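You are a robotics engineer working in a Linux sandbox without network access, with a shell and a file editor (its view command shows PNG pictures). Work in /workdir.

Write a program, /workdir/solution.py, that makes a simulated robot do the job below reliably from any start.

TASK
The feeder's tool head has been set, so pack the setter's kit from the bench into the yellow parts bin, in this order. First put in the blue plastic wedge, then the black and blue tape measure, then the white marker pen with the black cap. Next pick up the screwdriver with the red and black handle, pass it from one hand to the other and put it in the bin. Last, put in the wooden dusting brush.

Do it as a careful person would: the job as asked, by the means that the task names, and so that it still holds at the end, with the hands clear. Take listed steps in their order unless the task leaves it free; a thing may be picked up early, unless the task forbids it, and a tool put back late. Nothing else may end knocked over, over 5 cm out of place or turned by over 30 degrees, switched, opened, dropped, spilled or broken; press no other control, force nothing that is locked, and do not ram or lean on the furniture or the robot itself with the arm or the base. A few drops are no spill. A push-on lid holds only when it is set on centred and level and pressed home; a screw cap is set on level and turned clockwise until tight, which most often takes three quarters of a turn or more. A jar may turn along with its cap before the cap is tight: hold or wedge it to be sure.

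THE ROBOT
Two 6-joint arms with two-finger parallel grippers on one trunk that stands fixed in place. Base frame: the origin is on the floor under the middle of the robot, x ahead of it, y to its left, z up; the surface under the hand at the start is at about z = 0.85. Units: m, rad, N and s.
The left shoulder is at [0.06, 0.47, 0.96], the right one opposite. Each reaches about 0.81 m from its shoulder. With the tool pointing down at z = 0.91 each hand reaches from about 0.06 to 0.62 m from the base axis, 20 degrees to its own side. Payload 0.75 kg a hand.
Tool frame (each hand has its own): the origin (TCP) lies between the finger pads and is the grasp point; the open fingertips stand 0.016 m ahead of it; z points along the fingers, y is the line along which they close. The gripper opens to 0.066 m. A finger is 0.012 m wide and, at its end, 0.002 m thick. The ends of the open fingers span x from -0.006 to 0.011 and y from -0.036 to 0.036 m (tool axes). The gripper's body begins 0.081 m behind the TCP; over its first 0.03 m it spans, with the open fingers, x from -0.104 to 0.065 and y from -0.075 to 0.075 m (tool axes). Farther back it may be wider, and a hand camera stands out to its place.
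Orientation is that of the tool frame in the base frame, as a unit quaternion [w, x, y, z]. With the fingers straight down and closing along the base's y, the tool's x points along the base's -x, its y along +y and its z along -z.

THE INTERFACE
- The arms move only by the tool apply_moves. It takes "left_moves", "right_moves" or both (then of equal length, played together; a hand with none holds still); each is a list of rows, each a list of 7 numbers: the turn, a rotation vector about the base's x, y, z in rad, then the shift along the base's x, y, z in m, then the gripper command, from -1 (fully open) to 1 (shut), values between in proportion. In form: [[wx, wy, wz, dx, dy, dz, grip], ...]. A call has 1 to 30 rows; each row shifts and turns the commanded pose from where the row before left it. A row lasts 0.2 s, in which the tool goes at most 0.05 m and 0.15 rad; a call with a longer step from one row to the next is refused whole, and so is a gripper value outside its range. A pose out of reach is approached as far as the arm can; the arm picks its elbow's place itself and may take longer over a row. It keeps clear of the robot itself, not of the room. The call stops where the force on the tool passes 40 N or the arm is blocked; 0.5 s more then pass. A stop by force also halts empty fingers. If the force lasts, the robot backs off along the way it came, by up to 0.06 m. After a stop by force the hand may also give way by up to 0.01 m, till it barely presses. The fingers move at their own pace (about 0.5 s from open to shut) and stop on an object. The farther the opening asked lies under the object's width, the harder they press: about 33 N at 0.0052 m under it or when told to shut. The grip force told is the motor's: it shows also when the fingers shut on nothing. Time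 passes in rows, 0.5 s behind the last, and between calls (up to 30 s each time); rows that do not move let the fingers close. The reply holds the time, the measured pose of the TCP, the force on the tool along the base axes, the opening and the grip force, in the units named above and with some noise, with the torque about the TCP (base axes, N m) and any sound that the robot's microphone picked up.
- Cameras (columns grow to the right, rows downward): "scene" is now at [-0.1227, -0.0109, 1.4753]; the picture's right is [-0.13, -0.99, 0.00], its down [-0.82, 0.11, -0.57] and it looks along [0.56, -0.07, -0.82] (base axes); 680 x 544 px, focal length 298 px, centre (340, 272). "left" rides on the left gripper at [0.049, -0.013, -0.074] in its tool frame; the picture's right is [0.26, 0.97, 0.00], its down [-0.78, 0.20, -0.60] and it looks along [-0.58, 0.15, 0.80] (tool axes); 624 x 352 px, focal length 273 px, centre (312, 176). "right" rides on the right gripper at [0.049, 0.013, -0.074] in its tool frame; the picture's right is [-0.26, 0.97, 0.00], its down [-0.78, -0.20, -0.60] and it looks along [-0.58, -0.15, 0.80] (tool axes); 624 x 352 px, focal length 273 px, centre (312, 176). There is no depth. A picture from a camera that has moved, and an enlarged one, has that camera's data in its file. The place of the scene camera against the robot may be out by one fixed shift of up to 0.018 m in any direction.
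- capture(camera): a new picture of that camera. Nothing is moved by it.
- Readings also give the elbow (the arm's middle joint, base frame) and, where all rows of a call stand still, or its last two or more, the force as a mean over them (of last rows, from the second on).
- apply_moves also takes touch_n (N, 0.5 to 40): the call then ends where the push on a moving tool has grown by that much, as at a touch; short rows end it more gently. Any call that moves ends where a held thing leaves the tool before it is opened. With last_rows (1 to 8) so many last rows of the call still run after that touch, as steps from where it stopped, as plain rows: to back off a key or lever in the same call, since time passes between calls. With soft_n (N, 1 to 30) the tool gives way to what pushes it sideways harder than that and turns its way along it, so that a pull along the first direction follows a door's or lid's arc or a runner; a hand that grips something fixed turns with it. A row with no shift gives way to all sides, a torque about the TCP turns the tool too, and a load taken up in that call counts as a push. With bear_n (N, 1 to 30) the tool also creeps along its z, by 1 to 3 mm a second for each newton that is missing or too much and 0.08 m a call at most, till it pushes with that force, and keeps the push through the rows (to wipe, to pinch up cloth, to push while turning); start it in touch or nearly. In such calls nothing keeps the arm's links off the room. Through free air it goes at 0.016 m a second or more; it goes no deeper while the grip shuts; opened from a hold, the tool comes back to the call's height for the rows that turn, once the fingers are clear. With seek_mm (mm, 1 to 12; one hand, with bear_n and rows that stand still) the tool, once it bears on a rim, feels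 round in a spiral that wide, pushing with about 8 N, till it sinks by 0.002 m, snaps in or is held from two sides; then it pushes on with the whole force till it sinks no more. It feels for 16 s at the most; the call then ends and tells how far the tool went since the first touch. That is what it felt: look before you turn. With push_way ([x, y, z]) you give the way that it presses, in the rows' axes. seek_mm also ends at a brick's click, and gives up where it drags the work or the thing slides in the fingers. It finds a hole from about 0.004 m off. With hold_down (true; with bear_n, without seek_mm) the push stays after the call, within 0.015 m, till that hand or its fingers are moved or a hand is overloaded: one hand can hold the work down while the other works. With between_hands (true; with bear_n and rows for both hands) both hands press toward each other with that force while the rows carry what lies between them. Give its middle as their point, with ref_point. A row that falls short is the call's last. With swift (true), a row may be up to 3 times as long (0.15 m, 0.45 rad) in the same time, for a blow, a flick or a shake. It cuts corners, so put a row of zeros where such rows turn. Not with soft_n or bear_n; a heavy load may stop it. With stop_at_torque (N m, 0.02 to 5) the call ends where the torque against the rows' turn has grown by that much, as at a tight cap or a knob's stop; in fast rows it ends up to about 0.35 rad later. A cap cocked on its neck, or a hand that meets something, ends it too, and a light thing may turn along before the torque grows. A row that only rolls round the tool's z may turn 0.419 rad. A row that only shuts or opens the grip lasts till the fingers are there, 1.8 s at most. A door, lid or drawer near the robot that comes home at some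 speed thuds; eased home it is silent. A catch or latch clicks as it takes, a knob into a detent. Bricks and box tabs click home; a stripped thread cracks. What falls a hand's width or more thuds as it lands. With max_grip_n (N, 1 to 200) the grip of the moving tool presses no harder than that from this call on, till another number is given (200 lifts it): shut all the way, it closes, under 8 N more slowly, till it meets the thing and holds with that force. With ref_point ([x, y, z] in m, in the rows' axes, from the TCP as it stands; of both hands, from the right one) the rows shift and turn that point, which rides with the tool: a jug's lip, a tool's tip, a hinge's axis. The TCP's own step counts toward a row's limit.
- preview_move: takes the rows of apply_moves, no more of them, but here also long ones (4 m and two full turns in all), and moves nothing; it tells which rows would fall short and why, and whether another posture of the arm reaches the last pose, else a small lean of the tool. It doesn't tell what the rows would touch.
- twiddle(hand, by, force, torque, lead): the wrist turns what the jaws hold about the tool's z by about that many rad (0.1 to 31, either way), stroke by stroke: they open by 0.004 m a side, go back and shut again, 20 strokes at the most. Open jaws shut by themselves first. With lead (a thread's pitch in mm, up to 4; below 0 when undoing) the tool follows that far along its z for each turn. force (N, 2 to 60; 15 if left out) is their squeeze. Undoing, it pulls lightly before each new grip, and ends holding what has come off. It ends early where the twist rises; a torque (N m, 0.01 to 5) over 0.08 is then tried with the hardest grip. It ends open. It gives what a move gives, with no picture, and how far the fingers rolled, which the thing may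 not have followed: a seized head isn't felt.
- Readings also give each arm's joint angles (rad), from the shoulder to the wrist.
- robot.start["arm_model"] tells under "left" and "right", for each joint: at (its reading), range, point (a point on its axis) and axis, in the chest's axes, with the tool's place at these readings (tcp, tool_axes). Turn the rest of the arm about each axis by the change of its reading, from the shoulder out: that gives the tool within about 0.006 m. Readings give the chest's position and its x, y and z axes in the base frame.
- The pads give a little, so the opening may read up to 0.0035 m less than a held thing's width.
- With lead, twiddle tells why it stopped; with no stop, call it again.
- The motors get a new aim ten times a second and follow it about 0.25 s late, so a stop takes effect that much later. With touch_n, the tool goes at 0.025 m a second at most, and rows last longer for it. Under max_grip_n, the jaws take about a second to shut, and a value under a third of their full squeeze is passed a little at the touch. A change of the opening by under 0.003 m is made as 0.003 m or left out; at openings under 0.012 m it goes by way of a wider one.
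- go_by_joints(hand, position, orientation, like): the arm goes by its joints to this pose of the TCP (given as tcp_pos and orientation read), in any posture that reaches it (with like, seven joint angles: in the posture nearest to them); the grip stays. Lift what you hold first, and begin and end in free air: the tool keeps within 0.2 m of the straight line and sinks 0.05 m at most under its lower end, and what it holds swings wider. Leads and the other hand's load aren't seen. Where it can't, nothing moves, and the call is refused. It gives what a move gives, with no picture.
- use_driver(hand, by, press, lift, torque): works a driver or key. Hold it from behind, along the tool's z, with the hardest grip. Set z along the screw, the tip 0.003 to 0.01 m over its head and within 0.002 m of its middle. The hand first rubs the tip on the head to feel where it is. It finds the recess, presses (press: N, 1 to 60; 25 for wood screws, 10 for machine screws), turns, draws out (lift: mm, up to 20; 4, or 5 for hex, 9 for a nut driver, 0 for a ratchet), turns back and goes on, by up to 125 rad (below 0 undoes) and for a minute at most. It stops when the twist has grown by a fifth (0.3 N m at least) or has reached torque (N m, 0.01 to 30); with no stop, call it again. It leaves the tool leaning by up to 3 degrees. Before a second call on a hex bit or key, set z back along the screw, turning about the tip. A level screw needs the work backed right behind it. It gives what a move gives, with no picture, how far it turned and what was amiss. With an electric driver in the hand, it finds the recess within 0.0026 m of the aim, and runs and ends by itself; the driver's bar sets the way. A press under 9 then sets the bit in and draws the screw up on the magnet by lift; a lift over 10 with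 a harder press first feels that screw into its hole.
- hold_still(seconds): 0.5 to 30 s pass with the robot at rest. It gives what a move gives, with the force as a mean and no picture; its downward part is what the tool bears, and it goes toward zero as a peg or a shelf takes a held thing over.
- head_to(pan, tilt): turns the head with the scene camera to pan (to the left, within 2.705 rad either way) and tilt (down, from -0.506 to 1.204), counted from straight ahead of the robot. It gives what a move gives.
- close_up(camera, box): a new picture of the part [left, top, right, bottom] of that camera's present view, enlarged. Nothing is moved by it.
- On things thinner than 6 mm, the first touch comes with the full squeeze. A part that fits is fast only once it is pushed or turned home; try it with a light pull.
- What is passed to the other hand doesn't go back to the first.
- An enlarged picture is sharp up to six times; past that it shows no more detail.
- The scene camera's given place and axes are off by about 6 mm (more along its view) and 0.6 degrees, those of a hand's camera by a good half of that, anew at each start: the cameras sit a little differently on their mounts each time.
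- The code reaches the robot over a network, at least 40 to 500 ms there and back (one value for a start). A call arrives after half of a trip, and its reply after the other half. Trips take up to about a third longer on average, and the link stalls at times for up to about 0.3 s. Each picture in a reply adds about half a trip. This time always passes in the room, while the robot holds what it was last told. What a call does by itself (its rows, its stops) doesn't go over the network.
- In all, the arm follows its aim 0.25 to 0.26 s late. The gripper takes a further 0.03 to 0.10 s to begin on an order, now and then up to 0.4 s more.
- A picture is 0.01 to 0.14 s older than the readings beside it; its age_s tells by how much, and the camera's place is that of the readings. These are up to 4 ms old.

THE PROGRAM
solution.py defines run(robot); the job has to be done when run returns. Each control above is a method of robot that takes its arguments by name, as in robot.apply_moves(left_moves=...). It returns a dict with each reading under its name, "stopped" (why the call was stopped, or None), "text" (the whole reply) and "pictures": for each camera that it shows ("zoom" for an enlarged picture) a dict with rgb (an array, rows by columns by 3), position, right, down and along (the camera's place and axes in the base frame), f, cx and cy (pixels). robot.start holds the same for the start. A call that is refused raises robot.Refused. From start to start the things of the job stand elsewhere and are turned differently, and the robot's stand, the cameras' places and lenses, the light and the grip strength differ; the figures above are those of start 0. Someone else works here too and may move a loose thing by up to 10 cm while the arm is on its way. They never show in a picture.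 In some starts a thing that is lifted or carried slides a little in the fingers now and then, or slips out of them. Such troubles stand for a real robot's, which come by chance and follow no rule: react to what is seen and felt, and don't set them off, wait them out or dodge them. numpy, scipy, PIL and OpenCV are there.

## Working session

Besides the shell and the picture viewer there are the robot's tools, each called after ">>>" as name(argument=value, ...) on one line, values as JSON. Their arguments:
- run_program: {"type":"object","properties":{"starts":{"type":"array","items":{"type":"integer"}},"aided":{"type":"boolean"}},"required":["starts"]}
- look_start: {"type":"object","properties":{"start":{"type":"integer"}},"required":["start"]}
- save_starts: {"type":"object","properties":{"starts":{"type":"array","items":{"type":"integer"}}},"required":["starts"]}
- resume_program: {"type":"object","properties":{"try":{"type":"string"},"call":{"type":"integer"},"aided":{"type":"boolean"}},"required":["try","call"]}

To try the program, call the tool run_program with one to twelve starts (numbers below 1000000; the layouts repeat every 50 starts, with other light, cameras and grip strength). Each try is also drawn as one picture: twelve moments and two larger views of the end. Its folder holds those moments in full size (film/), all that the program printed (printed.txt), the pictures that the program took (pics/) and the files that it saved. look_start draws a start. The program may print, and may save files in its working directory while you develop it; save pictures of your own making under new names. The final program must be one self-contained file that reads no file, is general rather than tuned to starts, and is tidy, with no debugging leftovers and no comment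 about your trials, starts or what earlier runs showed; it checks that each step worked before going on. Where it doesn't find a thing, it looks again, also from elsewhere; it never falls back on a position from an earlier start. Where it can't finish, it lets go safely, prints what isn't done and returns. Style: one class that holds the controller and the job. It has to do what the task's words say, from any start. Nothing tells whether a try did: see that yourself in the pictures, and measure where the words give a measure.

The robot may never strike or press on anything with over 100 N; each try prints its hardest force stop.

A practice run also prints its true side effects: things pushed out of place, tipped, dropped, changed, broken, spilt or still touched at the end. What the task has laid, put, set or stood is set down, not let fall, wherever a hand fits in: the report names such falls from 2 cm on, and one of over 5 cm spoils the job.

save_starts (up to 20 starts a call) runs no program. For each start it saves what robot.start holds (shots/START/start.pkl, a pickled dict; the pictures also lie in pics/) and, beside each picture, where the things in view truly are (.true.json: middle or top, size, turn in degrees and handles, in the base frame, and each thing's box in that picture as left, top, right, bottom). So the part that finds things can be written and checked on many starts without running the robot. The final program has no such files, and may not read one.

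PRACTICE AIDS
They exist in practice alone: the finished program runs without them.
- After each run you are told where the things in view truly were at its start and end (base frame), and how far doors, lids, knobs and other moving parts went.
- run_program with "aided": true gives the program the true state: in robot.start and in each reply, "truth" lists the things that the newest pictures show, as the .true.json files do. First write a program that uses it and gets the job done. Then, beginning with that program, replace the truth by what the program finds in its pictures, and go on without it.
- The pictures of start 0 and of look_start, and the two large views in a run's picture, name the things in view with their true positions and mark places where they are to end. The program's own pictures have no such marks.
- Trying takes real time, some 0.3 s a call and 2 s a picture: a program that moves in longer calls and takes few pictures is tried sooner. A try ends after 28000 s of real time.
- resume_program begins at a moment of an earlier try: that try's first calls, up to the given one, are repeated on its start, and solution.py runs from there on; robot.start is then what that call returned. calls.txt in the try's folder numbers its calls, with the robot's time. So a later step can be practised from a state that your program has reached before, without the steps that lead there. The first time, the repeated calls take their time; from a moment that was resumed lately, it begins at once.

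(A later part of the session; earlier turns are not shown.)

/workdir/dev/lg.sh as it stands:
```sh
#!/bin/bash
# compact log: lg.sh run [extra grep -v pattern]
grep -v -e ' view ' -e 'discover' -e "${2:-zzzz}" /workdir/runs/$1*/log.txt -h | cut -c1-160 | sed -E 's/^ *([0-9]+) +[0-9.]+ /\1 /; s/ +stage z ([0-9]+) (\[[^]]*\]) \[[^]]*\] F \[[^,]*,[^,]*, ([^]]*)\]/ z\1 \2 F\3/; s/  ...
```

```bash
cd /workdir/dev; cat p1_geom.py p2_model.py p4_arm.py debug.py; cat ev.sh vi.sh
```

```text
import itertools
from types import SimpleNamespace as Record

import cv2
import numpy as np
from scipy.spatial import ConvexHull, cKDTree
from scipy.spatial.transform import Rotation

# ---------------------------------------------------------------- geometry
# Poses are 4 x 4 matrices in the base frame; most helpers also take stacks of them.

BENCH = 0.85
UP = np.array([0.0, 0.0, 1.0])


def pose(shift=(0, 0, 0), turn=(0, 0, 0)):
    """The pose with this origin and this rotation vector."""
    shift, turn = np.broadcast_arrays(np.asarray(shift, float), np.asarray(turn, float))
    T = np.zeros(shift.shape[:-1] + (4, 4))
    T[..., :3, :3] = Rotation.from_rotvec(turn.reshape(-1, 3).copy()).as_matrix().reshape(shift.shape + (3,))
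    T[..., :3, 3] = shift
    T[..., 3, 3] = 1
    return T


def about(axis, angle):
    """A turn about the x (0), y (1) or z (2) axis."""
    T = np.zeros(np.shape(angle) + (4, 4))
    i, j = (axis + 1) % 3, (axis + 2) % 3
    T[..., axis, axis] = T[..., 3, 3] = 1
    T[..., i, i] = T[..., j, j] = np.cos(angle)
    T[..., j, i], T[..., i, j] = np.sin(angle), -np.sin(angle)
    return T


def inverse(T):
    return np.linalg.inv(T)


def apply(T, points):
    return np.asarray(points, float) @ np.swapaxes(T[..., :3, :3], -1, -2) + T[..., None, :3, 3]


def shifted(T, shift):
    """T moved along the base axes."""
    return pose(shift) @ T


def turn_between(A, B):
    """The rotation vector, in base axes, that turns A into B."""
    return Rotation.from_matrix(B[..., :3, :3] @ np.swapaxes(A[..., :3, :3], -1, -2)).as_rotvec()


def distance(A, B):
    return np.linalg.norm((A - B)[..., :3, 3], axis=-1)


def angle_between(A, B):
    return np.linalg.norm(turn_between(A, B), axis=-1)


def heading(T):
    return np.arctan2(T[1, 0], T[0, 0])


def unit(v):
    return v / np.maximum(np.linalg.norm(v, axis=-1, keepdims=True), 1e-12)


def block(xs, ys, zs):
    return np.array(list(itertools.product(xs, ys, zs)), float)


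def lathe(*profile):
    """Points of a body of revolution about x, from (x, radius) pairs."""
    a = np.linspace(0, 2 * np.pi, 20, endpoint=False)
    return np.array([(x, r * np.cos(t), r * np.sin(t)) for x, r in profile for t in a])


def rounded(xs, ys, zs, r):
    """Points of a block whose edges are rounded by r."""
    core = block(*[(lo + r, hi - r) for lo, hi in (xs, ys, zs)])
    ball = unit(np.array([d for d in itertools.product((-1, 0, 1), repeat=3) if any(d)], float))
    middle = core.mean(0)
    return np.array([c + r * d for c in core for d in ball if np.all(d * (c - middle) >= 0)])


def pivot(T, turn):
    """T turned about its own origin by a rotation vector in base axes."""
    turned = pose(turn=turn) @ T
    turned[..., :3, 3] = T[..., :3, 3]
    return turned


def corners(parts):
    return np.vstack([points for _, points in parts])


def spread_out(pool, count):
    """The indices of so many points of the pool that lie well apart, the outermost first."""
    chosen, room = [], np.linalg.norm(pool - pool.mean(0), axis=1)
    for _ in range(count):
        chosen.append(room.argmax())
        room = np.minimum(room, np.linalg.norm(pool - pool[chosen[-1]], axis=1))
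    return chosen


def cloud(parts, count):
    """So many points, spread evenly over the corners and edges of a shape."""
    share = np.linspace(0, 1, 25)[:, None, None, None]
    faces = np.vstack([points[ConvexHull(points).simplices] for _, points in parts])
    pool = np.unique(np.round(faces + share * (np.roll(faces, 1, 1) - faces), 4).reshape(-1, 3), axis=0)
    return pool[spread_out(pool, count)]
from p1_geom import *
#---8<---


# ---------------------------------------------------------------- shapes
# A shape is a list of convex parts, each (colour, corner points), about the middle of the thing.

def prism(profile, half_width):
    """An outline in x and z, drawn out along y."""
    return np.array([(x, y, z) for x, z in profile for y in (-half_width, half_width)])


def disc(radius, start=0.0, end=2 * np.pi):
    return [(radius * np.cos(a), radius * np.sin(a)) for a in np.linspace(start, end, 17)]


def bin_shape():
    """The bin: x across, y from its low front to its back; the walls lean out a little."""
    full, low = (-0.0625, 0.0618), (-0.0625, 0.0066)
    across, front, back = (-0.0716, 0.0716), (-0.1166, -0.1136), (0.1139, 0.1169)
    parts = [block(across, back, full), block(across, front, low), block(across, (0.106, 0.1169), (0.042, 0.051)),
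             block(across, (-0.1166, 0.1169), (-0.0625, -0.0585))]
    for side in (-1, 1):
        parts.append(np.vstack([block([side * 0.0746], (-0.1136, 0.1139), full),
                                block([side * 0.0716], (-0.1166, 0.1169), full)]))
        parts.append(block((side * 0.0635, side * 0.0716), front, full))
    for points in parts:
        points[:, :2] *= 1 - 0.2 * (0.0618 - points[:, 2:])
    return [("yellow", points) for points in parts]


def finger_shape(gap, whole=False):
    """The two fingers in the tool frame: their pointed halves, or with the bulging roots as well."""
    parts = [np.vstack([block((-0.0018, 0.0081), (0.0004, 0.0024), [0.016]),
                        block((-0.0211, 0.0198), (0.0055, 0.0255), [-0.04])])]
    if whole:
        parts.append(np.vstack([block((-0.022, 0.022), (0.005, 0.026), (-0.04, -0.066)),
                                block((-0.029, 0.028), (0.005, 0.029), (-0.047, -0.058))]))
    return [("dark", (points + [0, gap / 2, 0]) * [1, side, 1]) for points in parts for side in (-1, 1)]


# The rest of the hand in the tool frame: slide rail, motor, the two camera heads, wrist.
HAND_BODY = [("dark", np.vstack([block(*sides) for sides in blocks])) for blocks in (
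    [((-0.021, 0.021), (-0.075, 0.075), (-0.107, -0.077)), ((-0.036, 0.029), (-0.03, 0.03), (-0.107, -0.079))],
    [((-0.06, 0.025), (-0.022, 0.022), (-0.135, -0.1))],
    [((0.04, 0.065), (-0.025, 0.025), (-0.093, -0.068))],
    [((-0.104, -0.085), (-0.022, 0.022), [-0.092]), ((-0.111, -0.06), (-0.022, 0.022), (-0.135, -0.107))],
    [((-0.035, 0.03), (-0.035, 0.035), (-0.23, -0.135))])]

SHAPES = {
    "bin": bin_shape(),
    "wedge": [("blue", prism([(-0.07, -0.011), (-0.07, -0.0097), (0.042, 0.0107), (0.07, 0.0107), (0.07, -0.011)],
                             0.0188))],
    "tape": [("case", np.vstack([prism(disc(0.0336 - r, 0, np.pi) + [(r - 0.0342, r - 0.033), (0.036 - r, r - 0.033)],
                                       0.013 + r) for r in (0, 0.0026)])),
             ("case", prism(disc(0.025), 0.0185)),
             ("blue", prism([(0.016, 0.029), (0.0218, 0.0305), (0.0298, 0.0228), (0.0285, 0.0167)], 0.0065))],
    "marker": [("dark", lathe((0.0188, 0.0096), (0.0637, 0.0096), (0.0668, 0.008))),
               ("white", lathe((-0.061, 0.0085), (0.0188, 0.0085))),
               ("dark", lathe((-0.068, 0.0078), (-0.067, 0.0087), (-0.061, 0.0087)))],
    "screwdriver": [("red", lathe((-0.1015, 0.007), (-0.0995, 0.0125), (-0.094, 0.0167), (-0.0855, 0.017))),
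                    ("dark", lathe((-0.0855, 0.017), (-0.045, 0.0172), (-0.0244, 0.0128))),
                    ("red", lathe((-0.0244, 0.0128), (-0.008, 0.0136), (-0.0035, 0.0122))),
                    ("steel", lathe((-0.0035, 0.003), (0.087, 0.003))),
                    ("dark", lathe((0.087, 0.003), (0.097, 0.003), (0.102, 0.001)))],
    "brush": [("wood", rounded((-0.065, 0.065), (-0.018, 0.018), (0.0057, 0.023), 0.0055)),
              ("dark", block((-0.0605, 0.0605), (-0.0158, 0.0158), (-0.023, 0.0057)))],
}


# How each thing is held, in its own frame: the span of x and the z at which it may be gripped, the x at which it
# balances, how much a grip away from there counts against it, and the turns about x at which it can lie.
HOLDS = {
    "wedge": Record(span=(0.02, 0.056), level=0.002, balance=0.018, droop=2.5, rests=(0, 90, 180, 270)),
    "tape": Record(span=(-0.003, 0.003), level=0.013, balance=0.0, droop=100, rests=(0, 90, 270)),
    "marker": Record(span=(-0.045, 0.045), level=0.0, balance=0.0, droop=3, rests=(0,)),
    "screwdriver": Record(span=(-0.068, -0.014), level=0.0, balance=-0.035, droop=6, rests=(0,)),
    "brush": Record(span=(-0.04, 0.04), level=0.012, balance=0.0, droop=6, rests=(0, 90, 180, 270)),
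}
# Lying on its side, the tape measure fits between the fingers only aslant, across its back corner.
TAPE_CORNER = pose([-0.014, 0, -0.0035], [0, -0.26, 0])
CLOUDS = {name: cloud(parts, 110) for name, parts in SHAPES.items()}
FINGER_CLOUD, BODY_CLOUD = cloud(finger_shape(0.02, whole=True)[::2], 70), cloud(HAND_BODY, 300)


def hand_cloud(gap):
    finger = FINGER_CLOUD - [0, gap / 2 - 0.01, 0]
    return np.vstack([finger, finger * [1, -1, 1], BODY_CLOUD])


def resting_poses(name):
    """The ways in which a thing can lie on the bench at the origin, the usual one first."""
    poses = []
    for degrees in HOLDS[name].rests if name in HOLDS else (0,):
        slope = {("screwdriver", 0): 0.056, ("wedge", 180): -0.18}.get((name, degrees), 0.0)
        T = about(1, slope) @ about(0, np.radians(degrees))
        poses.append(shifted(T, UP * (BENCH - apply(T, corners(SHAPES[name]))[:, 2].min())))
    return poses
from p2_model import *
#---8<---


# ---------------------------------------------------------------- arms
# Joints: waist, shoulder, elbow, forearm roll, wrist pitch, wrist roll (counted as for the right arm).

SHOULDER = {"left": np.array([0.06, 0.47, 0.96]), "right": np.array([0.06, -0.47, 0.96])}
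UPPER_ARM, FOREARM, HAND_LENGTH = np.array([0.06, 0.0, 0.3]), 0.3, 0.2
EASY_REACH, FULL_REACH = 0.572, 0.589       # from shoulder to wrist; a nearly straight arm is hard to steer
JOINT_LOW = np.array([-1.9, -1.2, 0.55, -2.6, 0.3, -2.85])
JOINT_HIGH = np.array([1.9, 1.15, 2.75, 2.6, 2.1, 2.85])


def forward(hand, joints):
    """The tool's pose at these joint angles."""
    waist, shoulder, elbow, twist, pitch, roll = np.moveaxis(joints, -1, 0)
    return (pose(SHOULDER[hand]) @ about(2, waist) @ about(1, shoulder) @ pose(UPPER_ARM) @ about(1, elbow)
            @ pose(FOREARM * UP) @ about(2, twist) @ about(1, pitch) @ about(2, roll) @ pose(HAND_LENGTH * UP))


def joints_for(hand, T):
    """The joint angles, elbow up, for a pose of the tool; out of reach the elbow comes out straight."""
    wrist = T[..., :3, 3] - HAND_LENGTH * T[..., :3, 2] - SHOULDER[hand]
    upper, crook = np.linalg.norm(UPPER_ARM), np.arctan2(UPPER_ARM[0], UPPER_ARM[2])
    bend = np.arccos(np.clip(((wrist ** 2).sum(-1) - upper ** 2 - FOREARM ** 2) / (2 * upper * FOREARM), -1, 1))
    waist = np.arctan2(wrist[..., 1], wrist[..., 0])
    shoulder = (np.arctan2(np.hypot(wrist[..., 0], wrist[..., 1]), wrist[..., 2]) - crook
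                - np.arctan2(FOREARM * np.sin(bend), upper + FOREARM * np.cos(bend)))
    R = np.swapaxes(about(2, waist) @ about(1, shoulder + bend + crook), -1, -2) @ T
    return np.stack([waist, shoulder, bend + crook, np.arctan2(R[..., 1, 2], R[..., 0, 2]),
                     np.arccos(np.clip(R[..., 2, 2], -1, 1)), np.arctan2(R[..., 2, 1], -R[..., 2, 0])], -1)


def arm_solids(hand, joints, gap):
    """Generous convex bodies, as points in the base frame, that cover an arm and its hand."""
    T = forward(hand, joints)
    elbow = apply(pose(SHOULDER[hand]) @ about(2, joints[0]) @ about(1, joints[1]), [UPPER_ARM])[0]
    wrist = T[:3, 3] - HAND_LENGTH * T[:3, 2]
    cube = block(*[(-1, 1)] * 3)
    links = [np.vstack([end + 0.042 * cube for end in ends]) for ends in ((SHOULDER[hand], elbow), (elbow, wrist))]
    parts = [apply(T, points) for _, points in HAND_BODY + finger_shape(gap, whole=True)]
    return links + [(points[:, None] + 0.005 * cube).reshape(-1, 3) for points in parts]


def joint_room(hand, T):
    """How far, in rad, the joints stay inside their comfortable range; below zero the pose is out of reach."""
    joints = joints_for(hand, T)
    return np.minimum(joints - JOINT_LOW, JOINT_HIGH - joints).min(-1)


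def lead(hand, joints, way):
    """By how much the command has to lead the joints against weight and friction; way runs from -1 to 1."""
    lever = np.linalg.norm((forward(hand, joints)[..., :3, 3] - SHOULDER[hand])[..., :2], axis=-1, keepdims=True)
    sag = np.array([0, -0.006, -0.003, 0, 0, 0]) + lever * [0, -0.038, -0.004, 0, 0, 0]
    friction = np.array([0.003, 0.003, 0.007, 0.004, 0.006, 0.004]) + lever * [0, 0.036, 0.008, 0, 0, 0]
    return sag + friction * way


def stretch(hand, T):
    """The distance from the shoulder to the wrist."""
    return np.linalg.norm(T[..., :3, 3] - HAND_LENGTH * T[..., :3, 2] - SHOULDER[hand], axis=-1)


def within_reach(hand, T, reach=EASY_REACH):
    """T, leaned about the TCP just so far that the wrist comes within reach."""
    to_shoulder = SHOULDER[hand] - T[..., :3, 3]
    span = np.linalg.norm(to_shoulder, axis=-1, keepdims=True)
    allowed = np.arccos(np.clip((span ** 2 + HAND_LENGTH ** 2 - reach ** 2) / (2 * span * HAND_LENGTH), -1, 1))
    present = np.arccos(np.clip((-T[..., :3, 2] * to_shoulder / span).sum(-1, keepdims=True), -1, 1))
    return pivot(T, unit(np.cross(to_shoulder, T[..., :3, 2])) * np.maximum(present - allowed, 0))


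def line(hand, start, end, step):
    """Poses along the straight way from start to end, without the start."""
    share = np.linspace(0, 1, 2 + int(distance(start, end) / step))[1:, None]
    poses = shifted(pivot(start, share * turn_between(start, end)), share * (end - start)[:3, 3])
    reach = (1 - share) * stretch(hand, start) + share * stretch(hand, end)
    return within_reach(hand, poses, np.clip(reach, 0.53, FULL_REACH))


def paced(hand, joints):
    """Poses, one for each row of a move, along the way through these joint angles."""
    def resampled(joints, marks, at):
        return np.stack([np.interp(at, marks, column) for column in joints.T], 1)

    fine = resampled(joints, np.arange(len(joints)), np.linspace(0, len(joints) - 1, 12 * len(joints)))
    poses = forward(hand, fine)
    rows = np.maximum(distance(poses[:-1], poses[1:]) / 0.035, angle_between(poses[:-1], poses[1:]) / 0.12)
    rows = np.concatenate([[0], np.cumsum(rows + 1e-9)])
    return forward(hand, resampled(fine, rows, np.linspace(0, rows[-1], int(rows[-1]) + 2)))
from p6_job import *
#---8<---

import pickle, time, traceback
np.set_printoptions(precision=3, suppress=True, linewidth=200)
SHORT={'pile wedge':'wedge','parts bin':'bin','tape measure':'tape','marker pen':'marker','cross screwdriver':'screwdriver','dusting brush':'brush'}
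def mm(v): return np.round(np.asarray(v)*1000).astype(int)
def dg(v): return np.round(np.degrees(v),1)
class Spy:
    def __init__(s,robot): s.r=robot; s.start=robot.start; s.Refused=robot.Refused; s.truth={}; s.n=0; s.pics=[]; s.log=None; s.fresh=[]
    def __getattr__(s,k):
        f=getattr(s.r,k)
        def g(**kw):
            o=f(**kw); s.n+=1
            t=o.get('truth')
            if t and o.get('pictures'):
                t=t['things'] if isinstance(t,dict) else t
                s.fresh=[SHORT[x['name']] for x in t if x['name'] in SHORT]
                s.truth.update({SHORT[x['name']]:x for x in t if x['name'] in SHORT})
            if o.get('pictures'): s.pic=list(o['pictures'].values())[0]
            if o.get('stopped'): s.log('   stop:',o['stopped'][:90])
            for l in o.get('text','').splitlines():
                if any(w in l for w in('sound','heard','short','thud')): s.log('   text:',l[:150])
            return o
        return g
_sight,_fit,_judge=sight,fit,judge
class Debug(KitPacker):
    def __init__(s,robot):
        s.lines=[]; s.views=[]; robot.log=s.log
        KitPacker.__init__(s,robot)
        global judge
        def judge(view,name,seen,strict=False):
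            seen=_judge(view,name,seen,strict)
            if hasattr(view,'rec'): view.rec['seen'].append((name,view.camera.copy(),seen.guess,seen.pose,seen.quality,seen.shown,np.packbits(view.hidden>0)))
            return seen
    def log(s,*a): s.lines.append('%3d %5.1f '%(s.robot.n,s.readings['t'])+' '.join(str(x) for x in a))
    def keep(s,v,tag):
        p=dict(s.robot.pic); p['rgb']=cv2.imencode('.jpg',np.ascontiguousarray(p['rgb'][...,::-1]),[1,97,cv2.IMWRITE_JPEG_SAMPLING_FACTOR,cv2.IMWRITE_JPEG_SAMPLING_FACTOR_444])[1]
        v.rec=dict(pic=p,tag=tag,n=s.robot.n,seen=[],truth=dict(s.robot.truth),camera=s.camera(v,s.errors),mount=s.mounts.get(v.source),gap={h:s.gap(h) for h in OTHER},errors=s.errors.copy(),source=v.source,joints=getattr(v,'joints',None),given=getattr(v,'given',None),poses=dict(s.poses),packed=dict(s.packed),held={h:(x.name,x.hold) for h,x in s.held.items() if x},tools={h:s.tool(h) for h in OTHER},blind=np.packbits(v.blind>0))
        s.views.append(v.rec); s.log('view',len(s.views)-1,tag); return v
    def hand_view(s,h): return s.keep(super().hand_view(h),h)
    def scene_view(s,points=None): return s.keep(super().scene_view(points),'scene')
    def err(s,n):
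        t=s.robot.truth.get(n)
        if not t or n not in s.poses: return ''
        return 'err %s %.1f'%(mm(s.poses[n][:2,3]-t['centre'][:2]),(np.degrees(heading(s.poses[n]))-t['yaw']+90)%180-90)
    def fuse(s,view,name,seen):
        ok=super().fuse(view,name,seen)
        s.log('  fuse',name,'q%.2f sh%.2f chi%.0f'%(seen.quality,seen.shown,seen.surprise),'' if ok else 'REJECT',s.err(name)); return ok
    def discover(s,view,name,places):
        ok=super().discover(view,name,places); s.log('  discover',name,ok); return ok
    def plan_hold(s,h,n,spans):
        p=super().plan_hold(h,n,spans); s.log('PLAN hold',h,n,'c%d fall %d'%(mm(p.cost),mm(p.fall)),'at',mm(pinched(p.hold))); return p
    def plan_setting_down(s,h,t):
        T=super().plan_setting_down(h,t); s.log('PLAN SETDOWN',h,t,T.goal[:3,3],'c',mm(T.cost)); return T
    def inspect(s,h,n):
        ok=super().inspect(h,n); B=s.poses['bin']; s.views[-1]['after']=dict(s.packed); T=s.robot.truth
        s.log('INSPECT',n,ok,*['%s%s'%(k[:3],mm((B@P)[:3,3]-T[k]['centre']) if k in T else mm(P[:3,3])) for k,P in s.packed.items()],'| fell',mm(s.let-(T[n]['centre'][2] if n in T else (B@s.packed.get(n,B))[2,3])),'tilt',T.get(n,{}).get('tilt')); return ok
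    def plan_grasp(s,h,n):
        p=super().plan_grasp(h,n); s.log('PLAN grasp',h,n,'c%d'%mm(p.cost),p.possible,mm(p.best[:1]),dg(p.best[1:3]),mm(p.best[4:6]),dg(p.best[6:])); return p
    def plan_placing(s,h,m,near=None):
        p=super().plan_placing(h,m,near); s.log('PLAN place',h,'c%d fall %d'%(mm(p.cost),mm(p.fall)),mm(p.best[:2]),dg(p.best[2:]),'z',mm(p.goal[2,3]),'tilt',dg(np.arccos(-p.goal[2,2]))); return p
    def plan_pass(s,g):
        p=super().plan_pass(g); s.log('PLAN pass c%d'%mm(p.cost),p.best[:3],dg(p.best[3:]),'giver at',mm(pinched(s.held[g].hold)),'taker at',mm(pinched(inverse(p.on_thing)))); return p
    easing=False; let=0
    def follow(s,h,path):
        ok=super().follow(h,path)
        if s.easing: s.log('      stage z',mm(path[-1][2,3]),mm((s.tool(h)-path[-1])[:3,3]),dg(turn_between(path[-1],s.tool(h))),'F',s.readings[h+'_force'],'lag',mm((s.reported(h)-forward(h,s.commands[h]))[2,3]),'d',mm(stretch(h,path[-1])))
        return ok
    def ease_to(s,h,goal):
        s.easing=True; d=super().ease_to(h,goal); s.easing=False; s.log('ease',h,mm((s.tool(h)-goal)[:3,3]),dg(turn_between(goal,s.tool(h))),'F',s.readings[h+'_force']); return d
    def open_to(s,h,g,**k):
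        super().open_to(h,g,**k)
        if g<FULL_GAP: s.log('grip',h,mm(g),'->',round(s.gap(h)*1000,1),s.readings[h+'_finger_force'])
    def check_hold(s,h):
        b=s.held[h].hold if s.held[h] else None; ok=super().check_hold(h)
        if ok:
            x=s.held[h]; D=x.hold@inverse(b); s.views[-1]['after']=x.hold; s.log('hold',x.name,'q%.2f'%x.quality,'moved',mm(D[:3,3]),dg(turn_between(b,x.hold)),'gap',round(s.gap(h)*1000,1),s.holderr(h))
        else: s.log('LOST',h)
        return ok
    def holderr(s,h):
        x=s.held[h]; t=s.robot.truth.get(x.name); P=s.tool(h)@x.hold
        if not t or x.name not in s.robot.fresh: return ''
        return 'ERR %s yaw %.0f slope %.0f/%s'%(mm(s.tool(h)[:3,:3].T@(P[:3,3]-t['centre'])),(np.degrees(heading(P))-t['yaw']+90)%180-90,np.degrees(np.arcsin(P[2,0])),t.get('tilt'))
    def reach_for_offer(s,t,on):
        P=super().reach_for_offer(t,on); o=s.held[OTHER[t]].offer; s.log('offer q%.2f'%o.quality,mm((o.pose-o.guess)[:3,3]),dg(turn_between(o.guess,o.pose))); return P
    def travel(s,h,goal,**k):
        ok=super().travel(h,goal,**k)
        if not ok or distance(s.tool(h),goal)>.025: s.log('TRAVEL',h,ok,mm((s.tool(h)-goal)[:3,3]))
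        return ok
    def let_go(s,h,gap):
        x=s.held[h]; P=s.tool(h)@x.hold
        s.log('RELEASE',x.name,'lowest',mm(apply(P,CLOUDS[x.name])[:,2].min()-BIN_FLOOR),'middle',mm(P[2,3]-s.pit(x.name,0).lowest),'balance',mm(apply(P,[[HOLDS[x.name].balance,0,0]])[0,2]-s.pit(x.name,0).lowest))
        t=s.robot.truth.get(x.name); s.let=t['centre'][2] if t and x.name in s.robot.fresh else P[2,3]
        return super().let_go(h,gap)
    def pick(s,n): s.log('PICK',n); return super().pick(n)
    def find(s,n): s.log('FIND',n); return super().find(n)
    def survey(s,*n): s.log('SURVEY',*n); return super().survey(*n)
def run(robot):
    d=Debug(Spy(robot)); t0=time.process_time()
    try: d.run()
    except Exception: d.log(traceback.format_exc()); print(traceback.format_exc()[-600:])
    d.log('errors',dg(d.errors[:12]),mm(d.errors[12:15]),'mount',d.mount_match,'cpu',time.process_time()-t0)
    open('log.txt','w').write('\n'.join(d.lines)+'\n'); pickle.dump(d.views,open('log.pkl','wb'))
    print('packed',len(d.packed),*['%s %d'%(k.lower(),sum(k in l for l in d.lines)) for k in ('PICK','LOST','SETDOWN','stop:')],'cpu %d'%(time.process_time()-t0))
#!/bin/bash
# events only
/workdir/dev/lg.sh $1 'fuse.*chi[0-9] \|fuse.*chi[12][0-9] \|stage\|grip .* [1-9][0-9] ->\|ease [a-z]* \[ *-\?[0-3] \+-\?[0-3] \+-\?[0-3]\]\|errors\|hold [a-z]* q\(1\|0.[6-9]\).*moved \[ *-\?[0-2] \+-\?[0-2] \+-\?[0-2]\]\|grip [a-z]* 0 \|PLAN hold'"${2:+\\|$2}" | cut -c1-${3:-120}
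#!/bin/bash
# list the views: call:index+camera
grep -h -e ' view ' -e RELEASE /workdir/runs/$1/log.txt | awk '{if($3=="view") printf "%s:%s%s ", $1,$4,substr($5,1,1); else printf "\n[%s] ",$4}'; echo
```

```bash
cd /workdir; ls runs | tail -12; for s in 20 24; do echo "=== $s"; dev/ev.sh 029_start$s 'PLAN grasp\|PLAN place\|discover\|view ' 150 | grep -n -A400 'PICK screwdriver' | head -70; done
```

```text
029_start22
029_start23
029_start24
029_start25
029_start26
029_start27
m1
m12
m13
m5
m7
m9
=== 20
29:283 PICK screwdriver
30-302 PLAN pass c7 [0.359 -0.196 0.92 ] [-23.9 1.7 31.5 286.8] giver at -15 taker at -73
31-305 hold screwdriver q0.59 moved [0 0 0] [0. -0.1 0.1] gap 26.2 ERR [-2 0 3] yaw 2 slope -2/32
32-322 ease left [1 -2 9] [-0.3 -0.1 -0.2] F [-1.3, 2.6, -9.2]
33-322 offer q0.94 [-1 -1 -6] [-0.3 -0.5 -0.3]
34-326 PLAN pass c8 [0.36 -0.161 0.928] [-20.6 -0.5 31.2 289.5] giver at -15 taker at -77
35-345 offer q0.79 [4 3 0] [-0. -0.1 -0.8]
36-349 hold screwdriver q0.70 moved [-4 1 -2] [0. 0.2 0.3] gap 30.8 ERR [-1 7 0] yaw 2 slope 1/34
37-368 ease left [-1 -2 11] [-0.7 -0.4 0.2] F [1.6, -2.2, -8.7]
38-370 RELEASE screwdriver lowest 9 middle 43 balance 59
39-382 INSPECT screwdriver True wed[-2 1 0] tap[0 1 -4] mar[-3 2 -4] scr[-1 -2 0] | fell 45 tilt 66
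40-382 PICK brush
41-404 PLAN SETDOWN left right [0.319 0.041 0.891] c 1
42-412 RELEASE brush lowest -2 middle 3 balance 3
43-416 PICK brush
44-457 hold brush q0.82 moved [-3 -1 1] [0.1 -5.3 -0.5] gap 35.0 ERR [-3 -2 2] yaw 1 slope -3/6
45-458 RELEASE brush lowest 16 middle 26 balance 26
46-471 INSPECT brush True wed[-1 0 0] tap[0 0 -1] mar[-1 1 -5] scr[1 -2 -2] bru[0 1 -3] | fell 0 tilt 7
=== 24
27:258 PICK screwdriver
28-278 PLAN pass c7 [0.36 -0.135 0.92 ] [-131.5 8.9 -30.3 70.6] giver at -17 taker at -79
29-293 offer q0.81 [2 1 -8] [-0.2 0.3 -0.3]
30-321 RELEASE screwdriver lowest 0 middle 47 balance 67
31-333 INSPECT screwdriver True wed[2 4 15] tap[1 -1 1] mar[0 3 14] scr[5 -1 -3] | fell 40 tilt 152
32-333 PICK brush
33-352 PLAN SETDOWN left right [0.346 0.036 0.892] c 0
34-360 RELEASE brush lowest -3 middle 6 balance 6
35-364 PICK brush
36-405 ease right [-1 -1 14] [0.5 -1. -0.2] F [25.7, 14.9, 1.5]
37-411 PLAN SETDOWN right right [0.36 0.01 0.895] c 0
38-419 RELEASE brush lowest -4 middle 1 balance 1
39-423 PICK brush
40-461 RELEASE brush lowest 18 middle 39 balance 39
41-473 INSPECT brush True wed[3 -1 15] tap[2 0 1] mar[2 -2 1] scr[4 0 1] bru[2 1 1] | fell 7 tilt 29
```

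```bash
cd /workdir; for s in 20 27; do echo "=== $s"; dev/ev.sh 029_start$s 'discover\|view ' 135 ; done
```

```text
=== 20
6 SURVEY wedge brush screwdriver marker tape
8 PICK wedge
8 PLAN grasp left wedge c68 True [31] [-5.7 -0.2] [5 19] [176.4 -28.6 0.4]
34 hold wedge q0.99 moved [0 0 -4] [-0.2 0.1 -0.1] gap 37.1 ERR [-3 0 -2] yaw -2 slope -0/0
34 PLAN place left c76 fall 43 [5 49] [-181.2 -30.3 -4.2] z 921 tilt 36.1
35 PLAN SETDOWN left right [0.34 0.046 0.867] c 2
43 RELEASE wedge lowest -1 middle 7 balance 7
47 PICK wedge
47 PLAN grasp left wedge c69 True [36] [-8.6 -0. ] [5 47] [-184. -29.2 -2.1]
47 PLAN grasp right wedge c42 True [31] [9.8 -0.2] [-11 27] [85.8 -4.9 0.1]
77 PLAN place right c52 fall 37 [-12 19] [78.8 -1.6 -0.3] z 902 tilt 7.8
78 PLAN SETDOWN right right [0.356 -0.171 0.868] c 1
86 RELEASE wedge lowest -3 middle 5 balance 5
90 PICK wedge
90 PLAN grasp right wedge c38 True [39] [-4.3 0.1] [-11 36] [-89.4 -21.3 -2.1]
90 PLAN grasp left wedge c177 True [20] [-37.2 -0. ] [] []
108 PLAN place right c38 fall 34 [-10 35] [-88.7 -21.3 -2.2] z 913 tilt 25.9
111 PLAN place right c38 fall 34 [-11 35] [-89.5 -21.7 -2.2] z 914 tilt 26.0
131 RELEASE wedge lowest -1 middle 33 balance 40
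143 INSPECT wedge True wed[2 3 0] | fell -4 tilt 0
143 PICK tape
143 PLAN grasp right tape c32 True [2] [-16.9 0.1] [27 -69] [-5. 0.1 -42.4]
161 hold tape q0.85 moved [1 0 -4] [0.1 2.2 0. ] gap 31.5 ERR [1 1 -2] yaw -0 slope -3/1
161 PLAN place right c32 fall 15 [24 -65] [-8. -0.4 -40.7] z 901 tilt 44.4
163 hold tape q0.54 moved [0 0 -1] [-0. 0.2 -0. ] gap 31.5 ERR [2 -1 -3] yaw -2 slope 5/53
164 PLAN place right c31 fall 15 [27 -69] [-4.5 -1.2 -42.6] z 900 tilt 46.5
184 ease right [0 2 5] [0.3 -1.1 0.8] F [-6.6, -5.1, -10.2]
186 RELEASE tape lowest 6 middle 21 balance 21
199 INSPECT tape True wed[2 1 0] tap[2 2 -3] | fell 11 tilt 68
199 PICK marker
199 PLAN grasp left marker c46 True [-39] [5.1 0.2] [3 46] [-6. 35.2 0.5]
216 hold marker q0.00 moved [1 0 0] [0. -1.9 0. ] gap 15.7 ERR [-1 -2 -1] yaw -1 slope 2/1
216 PLAN place left c43 fall 35 [4 19] [-1. 32.6 2.8] z 926 tilt 39.7
217 PLAN SETDOWN left right [0.361 0.11 0.868] c 0
219 hold marker q0.00 moved [0 0 0] [0. -0.4 0. ] gap 15.7 ERR [4 -1 -2] yaw -0 slope 1/1
225 RELEASE marker lowest -2 middle -2 balance -2
229 PICK marker
229 PLAN grasp left marker c44 True [33] [-3. 0.1] [4 30] [-188.6 -33.8 1.9]
229 PLAN grasp right marker c28 True [23] [8.9 0.3] [-12 43] [-51.6 -20.9 -6. ]
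247 hold marker q0.00 moved [0 0 0] [-0. 0. 0.] gap 18.9 ERR [-1 -2 1] yaw -2 slope -3/3
247 PLAN place right c26 fall 22 [-17 44] [-51.6 -21.1 -6.2] z 904 tilt 13.6
249 hold marker q0.00 moved [0 0 0] [-0. 1.1 0. ] gap 18.9 ERR [-1 -2 1] yaw -1 slope 42/47
250 PLAN place right c27 fall 23 [-16 44] [-51.3 -21.7 -7.5] z 905 tilt 13.8
270 hold marker q0.00 moved [-2 0 0] [-0. 3.1 0. ] gap 18.9 ERR [-1 -1 1] yaw -0 slope 25/24
271 RELEASE marker lowest -5 middle 21 balance 21
283 INSPECT marker True wed[1 2 0] tap[1 2 -3] mar[0 1 -4] | fell 17 tilt 102
283 PICK screwdriver
283 PLAN grasp right screwdriver c63 True [-15] [-0. 0.] [] []
302 PLAN pass c7 [0.359 -0.196 0.92 ] [-23.9 1.7 31.5 286.8] giver at -15 taker at -73
305 hold screwdriver q0.59 moved [0 0 0] [0. -0.1 0.1] gap 26.2 ERR [-2 0 3] yaw 2 slope -2/32
322 ease left [1 -2 9] [-0.3 -0.1 -0.2] F [-1.3, 2.6, -9.2]
322 offer q0.94 [-1 -1 -6] [-0.3 -0.5 -0.3]
326 PLAN pass c8 [0.36 -0.161 0.928] [-20.6 -0.5 31.2 289.5] giver at -15 taker at -77
345 offer q0.79 [4 3 0] [-0. -0.1 -0.8]
349 hold screwdriver q0.70 moved [-4 1 -2] [0. 0.2 0.3] gap 30.8 ERR [-1 7 0] yaw 2 slope 1/34
349 PLAN place left c41 fall 34 [-32 5] [-103.8 28. -40.4] z 945 tilt 36.8
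352 PLAN place left c40 fall 33 [-28 -2] [-99.7 27.5 -39.8] z 944 tilt 36.1
368 ease left [-1 -2 11] [-0.7 -0.4 0.2] F [1.6, -2.2, -8.7]
370 RELEASE screwdriver lowest 9 middle 43 balance 59
382 INSPECT screwdriver True wed[-2 1 0] tap[0 1 -4] mar[-3 2 -4] scr[-1 -2 0] | fell 45 tilt 66
382 PICK brush
382 PLAN grasp left brush c62 True [-35] [-9.6 -0.2] [5 25] [-35.2 34.5 -24.9]
403 PLAN place left c55 fall 39 [6 22] [-35.9 35.5 -24.6] z 946 tilt 34.2
404 PLAN SETDOWN left right [0.319 0.041 0.891] c 1
412 RELEASE brush lowest -2 middle 3 balance 3
416 PICK brush
416 PLAN grasp left brush c54 True [9] [-0.5 -9.6] [0 5] [177.6 -33.4 1.2]
416 PLAN grasp right brush c27 True [-1] [-20.1 0.1] [-10 25] [-114.3 -0.6 4.6]
434 PLAN place right c25 fall 25 [-8 24] [-115.1 -0.9 3.5] z 916 tilt 22.3
437 PLAN place right c25 fall 25 [-9 25] [-114.4 -0.6 4.6] z 916 tilt 21.4
457 hold brush q0.82 moved [-3 -1 1] [0.1 -5.3 -0.5] gap 35.0 ERR [-3 -2 2] yaw 1 slope -3/6
458 RELEASE brush lowest 16 middle 26 balance 26
471 INSPECT brush True wed[-1 0 0] tap[0 0 -1] mar[-1 1 -5] scr[1 -2 -2] bru[0 1 -3] | fell 0 tilt 7
=== 27
6 SURVEY wedge brush screwdriver marker tape
8 PICK wedge
8 PLAN grasp left wedge c105 True [44] [-3.3 -0.2] [-18 -80] [3.7 -42.7 0. ]
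8 PLAN grasp right wedge c115 True [20] [-45.8 -8.7] [2 -40] [45.8 28.6 1.7]
23 PICK wedge
23 PLAN grasp left wedge c106 True [43] [-2.9 0.1] [-17 -74] [2.2 -43.2 0.1]
23 PLAN grasp right wedge c81 True [20] [-42.4 -1.5] [5 -40] [127. 31.4 -3.4]
49 PLAN place right c56 fall 38 [0 14] [140.1 22.8 -35.3] z 896 tilt 34.9
50 PLAN SETDOWN right right [0.355 -0.002 0.87 ] c 0
58 RELEASE wedge lowest -3 middle 6 balance 6
62 PICK wedge
62 PLAN grasp left wedge c142 True [20] [-1.5 -0. ] [] []
62 PLAN grasp right wedge c39 True [26] [-7.7 0.1] [11 -17] [118.7 -7.6 -4.4]
79 PLAN place right c38 fall 30 [2 -38] [47.9 -11.1 1.4] z 899 tilt 18.9
82 PLAN place right c38 fall 30 [4 -41] [49. -12.4 1.9] z 900 tilt 20.4
99 RELEASE wedge lowest 6 middle 30 balance 33
111 INSPECT wedge True wed[-2 -4 0] | fell -4 tilt 0
111 PICK tape
111 PLAN grasp right tape c31 True [0] [-0.3 -0. ] [26 70] [-180. 0.3 -28.7]
129 PLAN place right c30 fall 16 [28 69] [178.1 -0.2 -28.2] z 907 tilt 28.2
132 PLAN place right c30 fall 16 [28 70] [178.8 -0.2 -28.1] z 907 tilt 28.1
152 ease right [0 1 4] [0.6 -1. 0.1] F [21.3, 15.3, -5.4]
154 RELEASE tape lowest 4 middle 20 balance 20
166 INSPECT tape True wed[-1 -5 1] tap[-5 -5 0] | fell 9 tilt 68
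166 PICK marker
166 PLAN grasp left marker c65 True [-45] [-21.5 -0.3] [-22 -68] [130.7 41.4 -57.2]
183 hold marker q0.00 moved [0 0 0] [-0. -0. -0.] gap 15.6 ERR [-3 -5 -1] yaw -1 slope -0/1
183 PLAN place left c57 fall 39 [-22 -69] [131.7 41.6 -57.3] z 939 tilt 51.8
184 PLAN SETDOWN left right [0.293 0.002 0.869] c -1
186 hold marker q0.00 moved [0 0 0] [0. 0. 0.] gap 15.6 ERR [-6 2 -1] yaw -0 slope 0/1
192 RELEASE marker lowest -5 middle -5 balance -5
196 PICK marker
196 PLAN grasp left marker c80 True [-35] [-12.8 -1.5] [-12 -73] [154.4 48. -48.6]
196 PLAN grasp right marker c13 True [-25] [-11.7 -0. ] [-34 -8] [91.3 10. 12.5]
214 hold marker q0.00 moved [-2 0 0] [0. 0.6 -0. ] gap 15.6 ERR [1 -1 2] yaw -1 slope -0/2
214 PLAN place right c13 fall 13 [-7 -15] [131. 11.3 -6.2] z 892 tilt 6.2
216 hold marker q0.00 moved [0 0 0] [-0. -0.2 0. ] gap 15.6 ERR [1 2 1] yaw -0 slope 1/14
217 PLAN place right c12 fall 12 [-10 -16] [133.5 11.9 -5.9] z 891 tilt 5.7
234 hold marker q0.00 moved [-2 0 0] [0. 1.5 -0. ] gap 15.6 ERR [-1 0 1] yaw -1 slope -13/14
235 RELEASE marker lowest -1 middle 12 balance 12
247 INSPECT marker True wed[0 -2 1] tap[-3 -3 -1] mar[1 -6 16] | fell 14 tilt 108
247 PICK screwdriver
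247 PLAN grasp right screwdriver c117 True [-15] [-0. 0.] [] []
267 PLAN pass c12 [0.36 0.187 0.92 ] [178.4 0.2 -53.3 104.5] giver at -15 taker at -76
271 hold screwdriver q0.53 moved [0 0 0] [0. -1.1 -0.1] gap 25.5 ERR [-1 4 -1] yaw -0 slope 0/53
285 offer q0.84 [1 -1 -4] [0. -1.4 -1.6]
289 PLAN place left c97 fall 52 [-22 -28] [121.3 41.2 -42.4] z 975 tilt 46.6
292 PLAN place left c92 fall 50 [-16 -20] [124.5 39.9 -47.3] z 972 tilt 49.4
310 hold screwdriver q0.58 moved [0 0 0] [-0. 0.3 0.1] gap 30.2 ERR [-7 -3 4] yaw -0 slope -40/131
311 RELEASE screwdriver lowest 0 middle 50 balance 72
324 INSPECT screwdriver True wed[0 -2 2] tap[-3 -3 -2] mar[1 -5 16] scr[-3 -2 0] | fell 31 tilt 10
324 PICK brush
324 PLAN grasp left brush c95 True [-23] [6.7 -0.1] [-2 -29] [177.4 41.7 -6.8]
341 PLAN place left c91 fall 51 [-2 -30] [-181.7 42.4 -3. ] z 951 tilt 49.5
342 PLAN SETDOWN left right [0.345 0.022 0.891] c 0
351 RELEASE brush lowest -5 middle 0 balance 0
355 PICK brush
355 PLAN grasp right brush c24 True [-7] [0.8 -0. ] [-21 -37] [106.2 -4. 9. ]
376 hold brush q0.99 moved [2 0 3] [-0.2 -3. 0.4] gap 35.1 ERR [-4 1 2] yaw -0 slope -0/4
376 PLAN place right c25 fall 25 [-24 -36] [102.8 -7.3 11. ] z 917 tilt 11.5
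378 hold brush q0.99 moved [-1 0 -3] [0.2 3.2 -0.5] gap 35.1 ERR [1 -2 -2] yaw -0 slope 21/26
379 PLAN place right c25 fall 25 [-22 -37] [105. -5.2 9.7] z 914 tilt 10.8
399 RELEASE brush lowest 13 middle 26 balance 26
411 INSPECT brush True wed[0 -3 1] tap[-3 -3 -1] mar[4 -6 15] scr[-3 -2 2] bru[-2 -2 0] | fell 5 tilt 6
```

```bash
cd /workdir; for s in 23 26; do echo "=== $s"; grep -B6 -A3 'stop:\|LOST' runs/029_start$s/log.txt | cut -c1-170; done
```

```text
=== 23
315 565.5 hold brush q0.10 moved [8 0 7] [ -0.  -79.4  -0. ] gap 23.1 ERR [ 22  11 -44] yaw -18 slope -78/0
315 565.5 PLAN place left c46 fall 37 [ -7 -38] [-106.    37.1   12.6] z 918 tilt 36.8
315 565.5 PLAN hold left brush c31 fall 25 at 14
315 565.5 PLAN hold right brush c86 fall 48 at -20
316 565.5 view 69 scene
316 565.5 PLAN SETDOWN left left [0.355 0.217 0.878] c 11
317 565.5    stop: stopped in row 1 (left hand): the held thing left the tool; the commanded pose is now the 
318 572.6 TRAVEL left False [259 128  26]
319 574.4 SURVEY brush
321 578.7 view 70 scene
--
337 599.5       stage z 894 [-1  1 -2] [-0.1  0.2 -0.1] F [27.1, -11.2, -0.2] lag -28 d 566
337 599.5 ease left [-1  1 -1] [-0.1  0.2 -0.1] F [27.1, -11.2, -0.2]
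339 602.4 grip left 0 -> 35.2 20.9
341 603.5 view 75 left
341 603.5 hold brush q0.99 moved [-1  0  1] [-0.1 -2.6  0.3] gap 35.2 ERR [3 1 2] yaw -0 slope -2/4
341 603.5 PLAN place left c28 fall 26 [  1 -48] [-41.3  13.7 -29.2] z 921 tilt 29.1
342 603.5    stop: stopped in row 2 (left hand): the held thing left the tool; the commanded pose is now the 
343 607.2 TRAVEL left False [ 43 260 -72]
344 609.0 SURVEY brush
346 613.5 view 76 scene
=== 26
282 549.5       stage z 892 [-1  1 -3] [ 0.3  0.2 -0. ] F [29.4, -11.1, -1.5] lag -35 d 569
283 550.6       stage z 894 [0 1 1] [ 0.1 -0.  -0.3] F [-24.4, 9.9, -1.8] lag -8 d 571
284 551.7       stage z 892 [-1  3 -5] [0.6 0.7 0.2] F [25.9, -9.7, -1.6] lag -31 d 570
285 553.1       stage z 895 [0 0 1] [-0.1 -0.   0.1] F [-12.3, 5.2, -4.7] lag -24 d 571
285 553.1 ease left [ 1 -2  3] [-0.1 -0.   0.1] F [-12.3, 5.2, -4.7]
287 556.3 grip left 0 -> 35.1 33.2
288 556.3    stop: stopped in row 3 (left hand): the held thing left the tool; the commanded pose is now the 
289 558.5    stop: stopped (left hand): the held thing left the tool; the commanded pose is now the measured 
290 560.6 LOST left
291 562.5 SURVEY brush
293 566.7 view 63 scene
293 566.7   fuse bin q0.68 sh0.98 chi0  err [ 6 -2] 0.6
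```

```bash
cd /workdir; cat dev/t_q.py | head -30; grep -h -B1 'discover .* True' runs/02[19]_start*/log.txt | grep fuse | awk '{print $4, $5}' | sed 's/q//' | sort | awk '{a[$1]=a[$1]" "$2} END{for(k in a) print k, a[k]}'; cut -c1-150 runs/029_start22/log.txt | grep -v stage | head -90
```

```text
import sys,glob,pickle,collections
import numpy as np
R=collections.defaultdict(list)
for d in [x for a in sys.argv[1:] for x in sorted(glob.glob('/workdir/runs/%s_start*'%a))]:
    for i,r in enumerate(pickle.load(open(d+'/log.pkl','rb'))):
        best={}
        for s in r['seen']:
            if s[5]>.55: best.setdefault(s[0],[]).append(s)
        for n,ss in best.items():
            s=max(ss,key=lambda s:s[4]); held=any(h[0]==n for h in r['held'].values())
            dist=np.linalg.norm((s[1]-s[3])[:3,3]); k='scene' if r['source']=='scene' else 'held' if held else 'near' if dist<.25 else 'far'
            R[n,k].append(s[4])
for k in sorted(R): print(k,len(R[k]),np.percentile(R[k],[5,15,25,50,75]).round(2))
wedge  0.62 0.66 0.84 0.91 0.98 0.98 0.98 1.00 1.00 1.00 1.00 1.00 1.00 1.00 1.00 1.00 1.00 1.00 1.00 1.00 1.00
tape  0.58 0.60 0.61 0.65 0.67 0.67 0.77 0.84 0.84 0.87 0.88 0.89 0.90 0.90 0.90 0.92 0.95 0.95 1.00 1.00
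bin  0.62 0.63 0.63 0.63 0.64 0.66 0.73 0.77 0.79 0.79 0.86 0.87 0.92 0.93 0.94 0.95 0.95 0.96 0.96 0.96 0.96 0.97 0.97 0.97 0.97 0.97 0.98 0.98 0.98 0.98 0.98 0.99
marker  0.86 0.86 0.87 0.88 0.88 0.90 0.90 0.90 0.90 0.93 0.94 0.94 0.94 0.94 0.94 0.97 1.00
screwdriver  0.66 0.73 0.77 0.78 0.78 0.81 0.82 0.83 0.84 0.86 0.87 0.88 0.89 0.89 0.90 0.90 0.94
brush  0.69 0.92 0.93 0.94 0.94 0.95 0.95 0.95 0.96 0.96 0.97 0.97 0.97 0.97 0.97 0.97 0.97 0.99 0.99 0.99 0.99
  6   9.3 view 0 scene
  6   9.3   fuse bin q0.96 sh1.00 chi0  err [21  2] 0.2
  6   9.3   discover bin True
  6   9.3 SURVEY wedge brush screwdriver marker tape
  7   9.3 view 1 scene
  7   9.3   fuse bin q0.99 sh0.92 chi0  err [21  2] -0.0
  7   9.3   fuse wedge q0.66 sh1.00 chi0  err [-314  382] 26.3
  7   9.3   discover wedge True
  7   9.3   fuse brush q0.97 sh1.00 chi0  err [23  7] -0.3
  7   9.3   discover brush True
  7   9.3   discover screwdriver False
  7   9.3   fuse marker q0.86 sh1.00 chi0  err [22  6] -1.8
  7   9.3   discover marker True
  7   9.3   discover tape False
  8   9.3 view 2 scene
  8   9.3   fuse bin q0.96 sh0.67 chi0  err [20  1] 0.2
  8   9.3   fuse screwdriver q0.87 sh1.00 chi0  err [15  4] -0.0
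  8   9.3   discover screwdriver True
  8   9.3   fuse tape q0.95 sh1.00 chi0  err [18  0] 1.6
  8   9.3   discover tape True
  8   9.3 PLAN hold left screwdriver c12 fall 9 at -55
  8   9.3 PLAN hold left tape c27 fall 16 at 0
  8   9.3 PLAN hold right tape c28 fall 15 at 1
  8   9.3 PICK wedge
  8   9.3 PLAN grasp left wedge c27 True [25] [3.9 0.2] [26 23] [90.  -4.9 -8.2]
 11  47.8 view 3 left
 11  47.8   fuse bin q0.93 sh0.95 chi3  err [15  2] -0.2
 11  47.8   fuse marker q0.80 sh1.00 chi1  err [19  6] -0.4
 14  58.7 view 4 left
 14  58.7   fuse bin q0.99 sh0.82 chi3  err [10 -5] -0.1
 14  58.7   fuse marker q1.00 sh0.77 chi1  err [14 -3] -0.9
 14  58.7   fuse tape q0.96 sh0.44 chi0  err [ 8 -6] -0.2
 17  68.0 view 5 left
 17  68.0   fuse bin q0.98 sh0.78 chi2  err [ 9 -4] -0.4
 17  68.0   fuse brush q0.93 sh0.36 chi0  err [12 -4] -0.0
 17  68.0   fuse marker q1.00 sh0.71 chi0  err [14 -4] -1.1
 20  74.2 view 6 scene
 20  74.2   fuse bin q0.89 sh1.00 chi1  err [ 8 -4] -0.3
 21  74.2 view 7 left
 21  74.2   discover wedge False
 23  78.1 view 8 left
 23  78.1   discover wedge False
 26  87.8 view 9 left
 26  87.8   discover wedge False
 28  90.8 view 10 left
 28  90.8   discover wedge False
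 28  90.8 PICK wedge
 28  90.8 FIND wedge
 28  90.8 SURVEY wedge
 30  94.6 view 11 scene
 30  94.6   fuse bin q0.99 sh0.92 chi0  err [ 8 -4] -0.2
 30  94.6   fuse brush q0.97 sh1.00 chi0  err [11 -4] 0.2
 30  94.6   fuse marker q0.86 sh1.00 chi0  err [12 -4] -0.6
 30  94.6   discover wedge False
 31  94.6 view 12 scene
 31  94.6   fuse bin q0.96 sh0.67 chi0  err [ 9 -4] -0.1
 31  94.6   fuse screwdriver q0.85 sh1.00 chi0  err [ 2 -2] -0.3
 31  94.6   fuse tape q0.93 sh1.00 chi0  err [ 7 -5] -0.1
 31  94.6   fuse wedge q0.62 sh1.00 chi0  err [ 212 -610] 59.3
 31  94.6   discover wedge True
 31  94.6 PLAN grasp right wedge c925 False [20] [ -0.1 -25.8] [] []
 31  94.6 errors [ 1.2  0.3 -0.3 -3.2 -1.8 -1.8  0.   0.   0.   0.   0.   0. ] [ 0  8 -1] mount {'left': np.float64(1.0), 'right': 0.7} cpu 44.4533526
```

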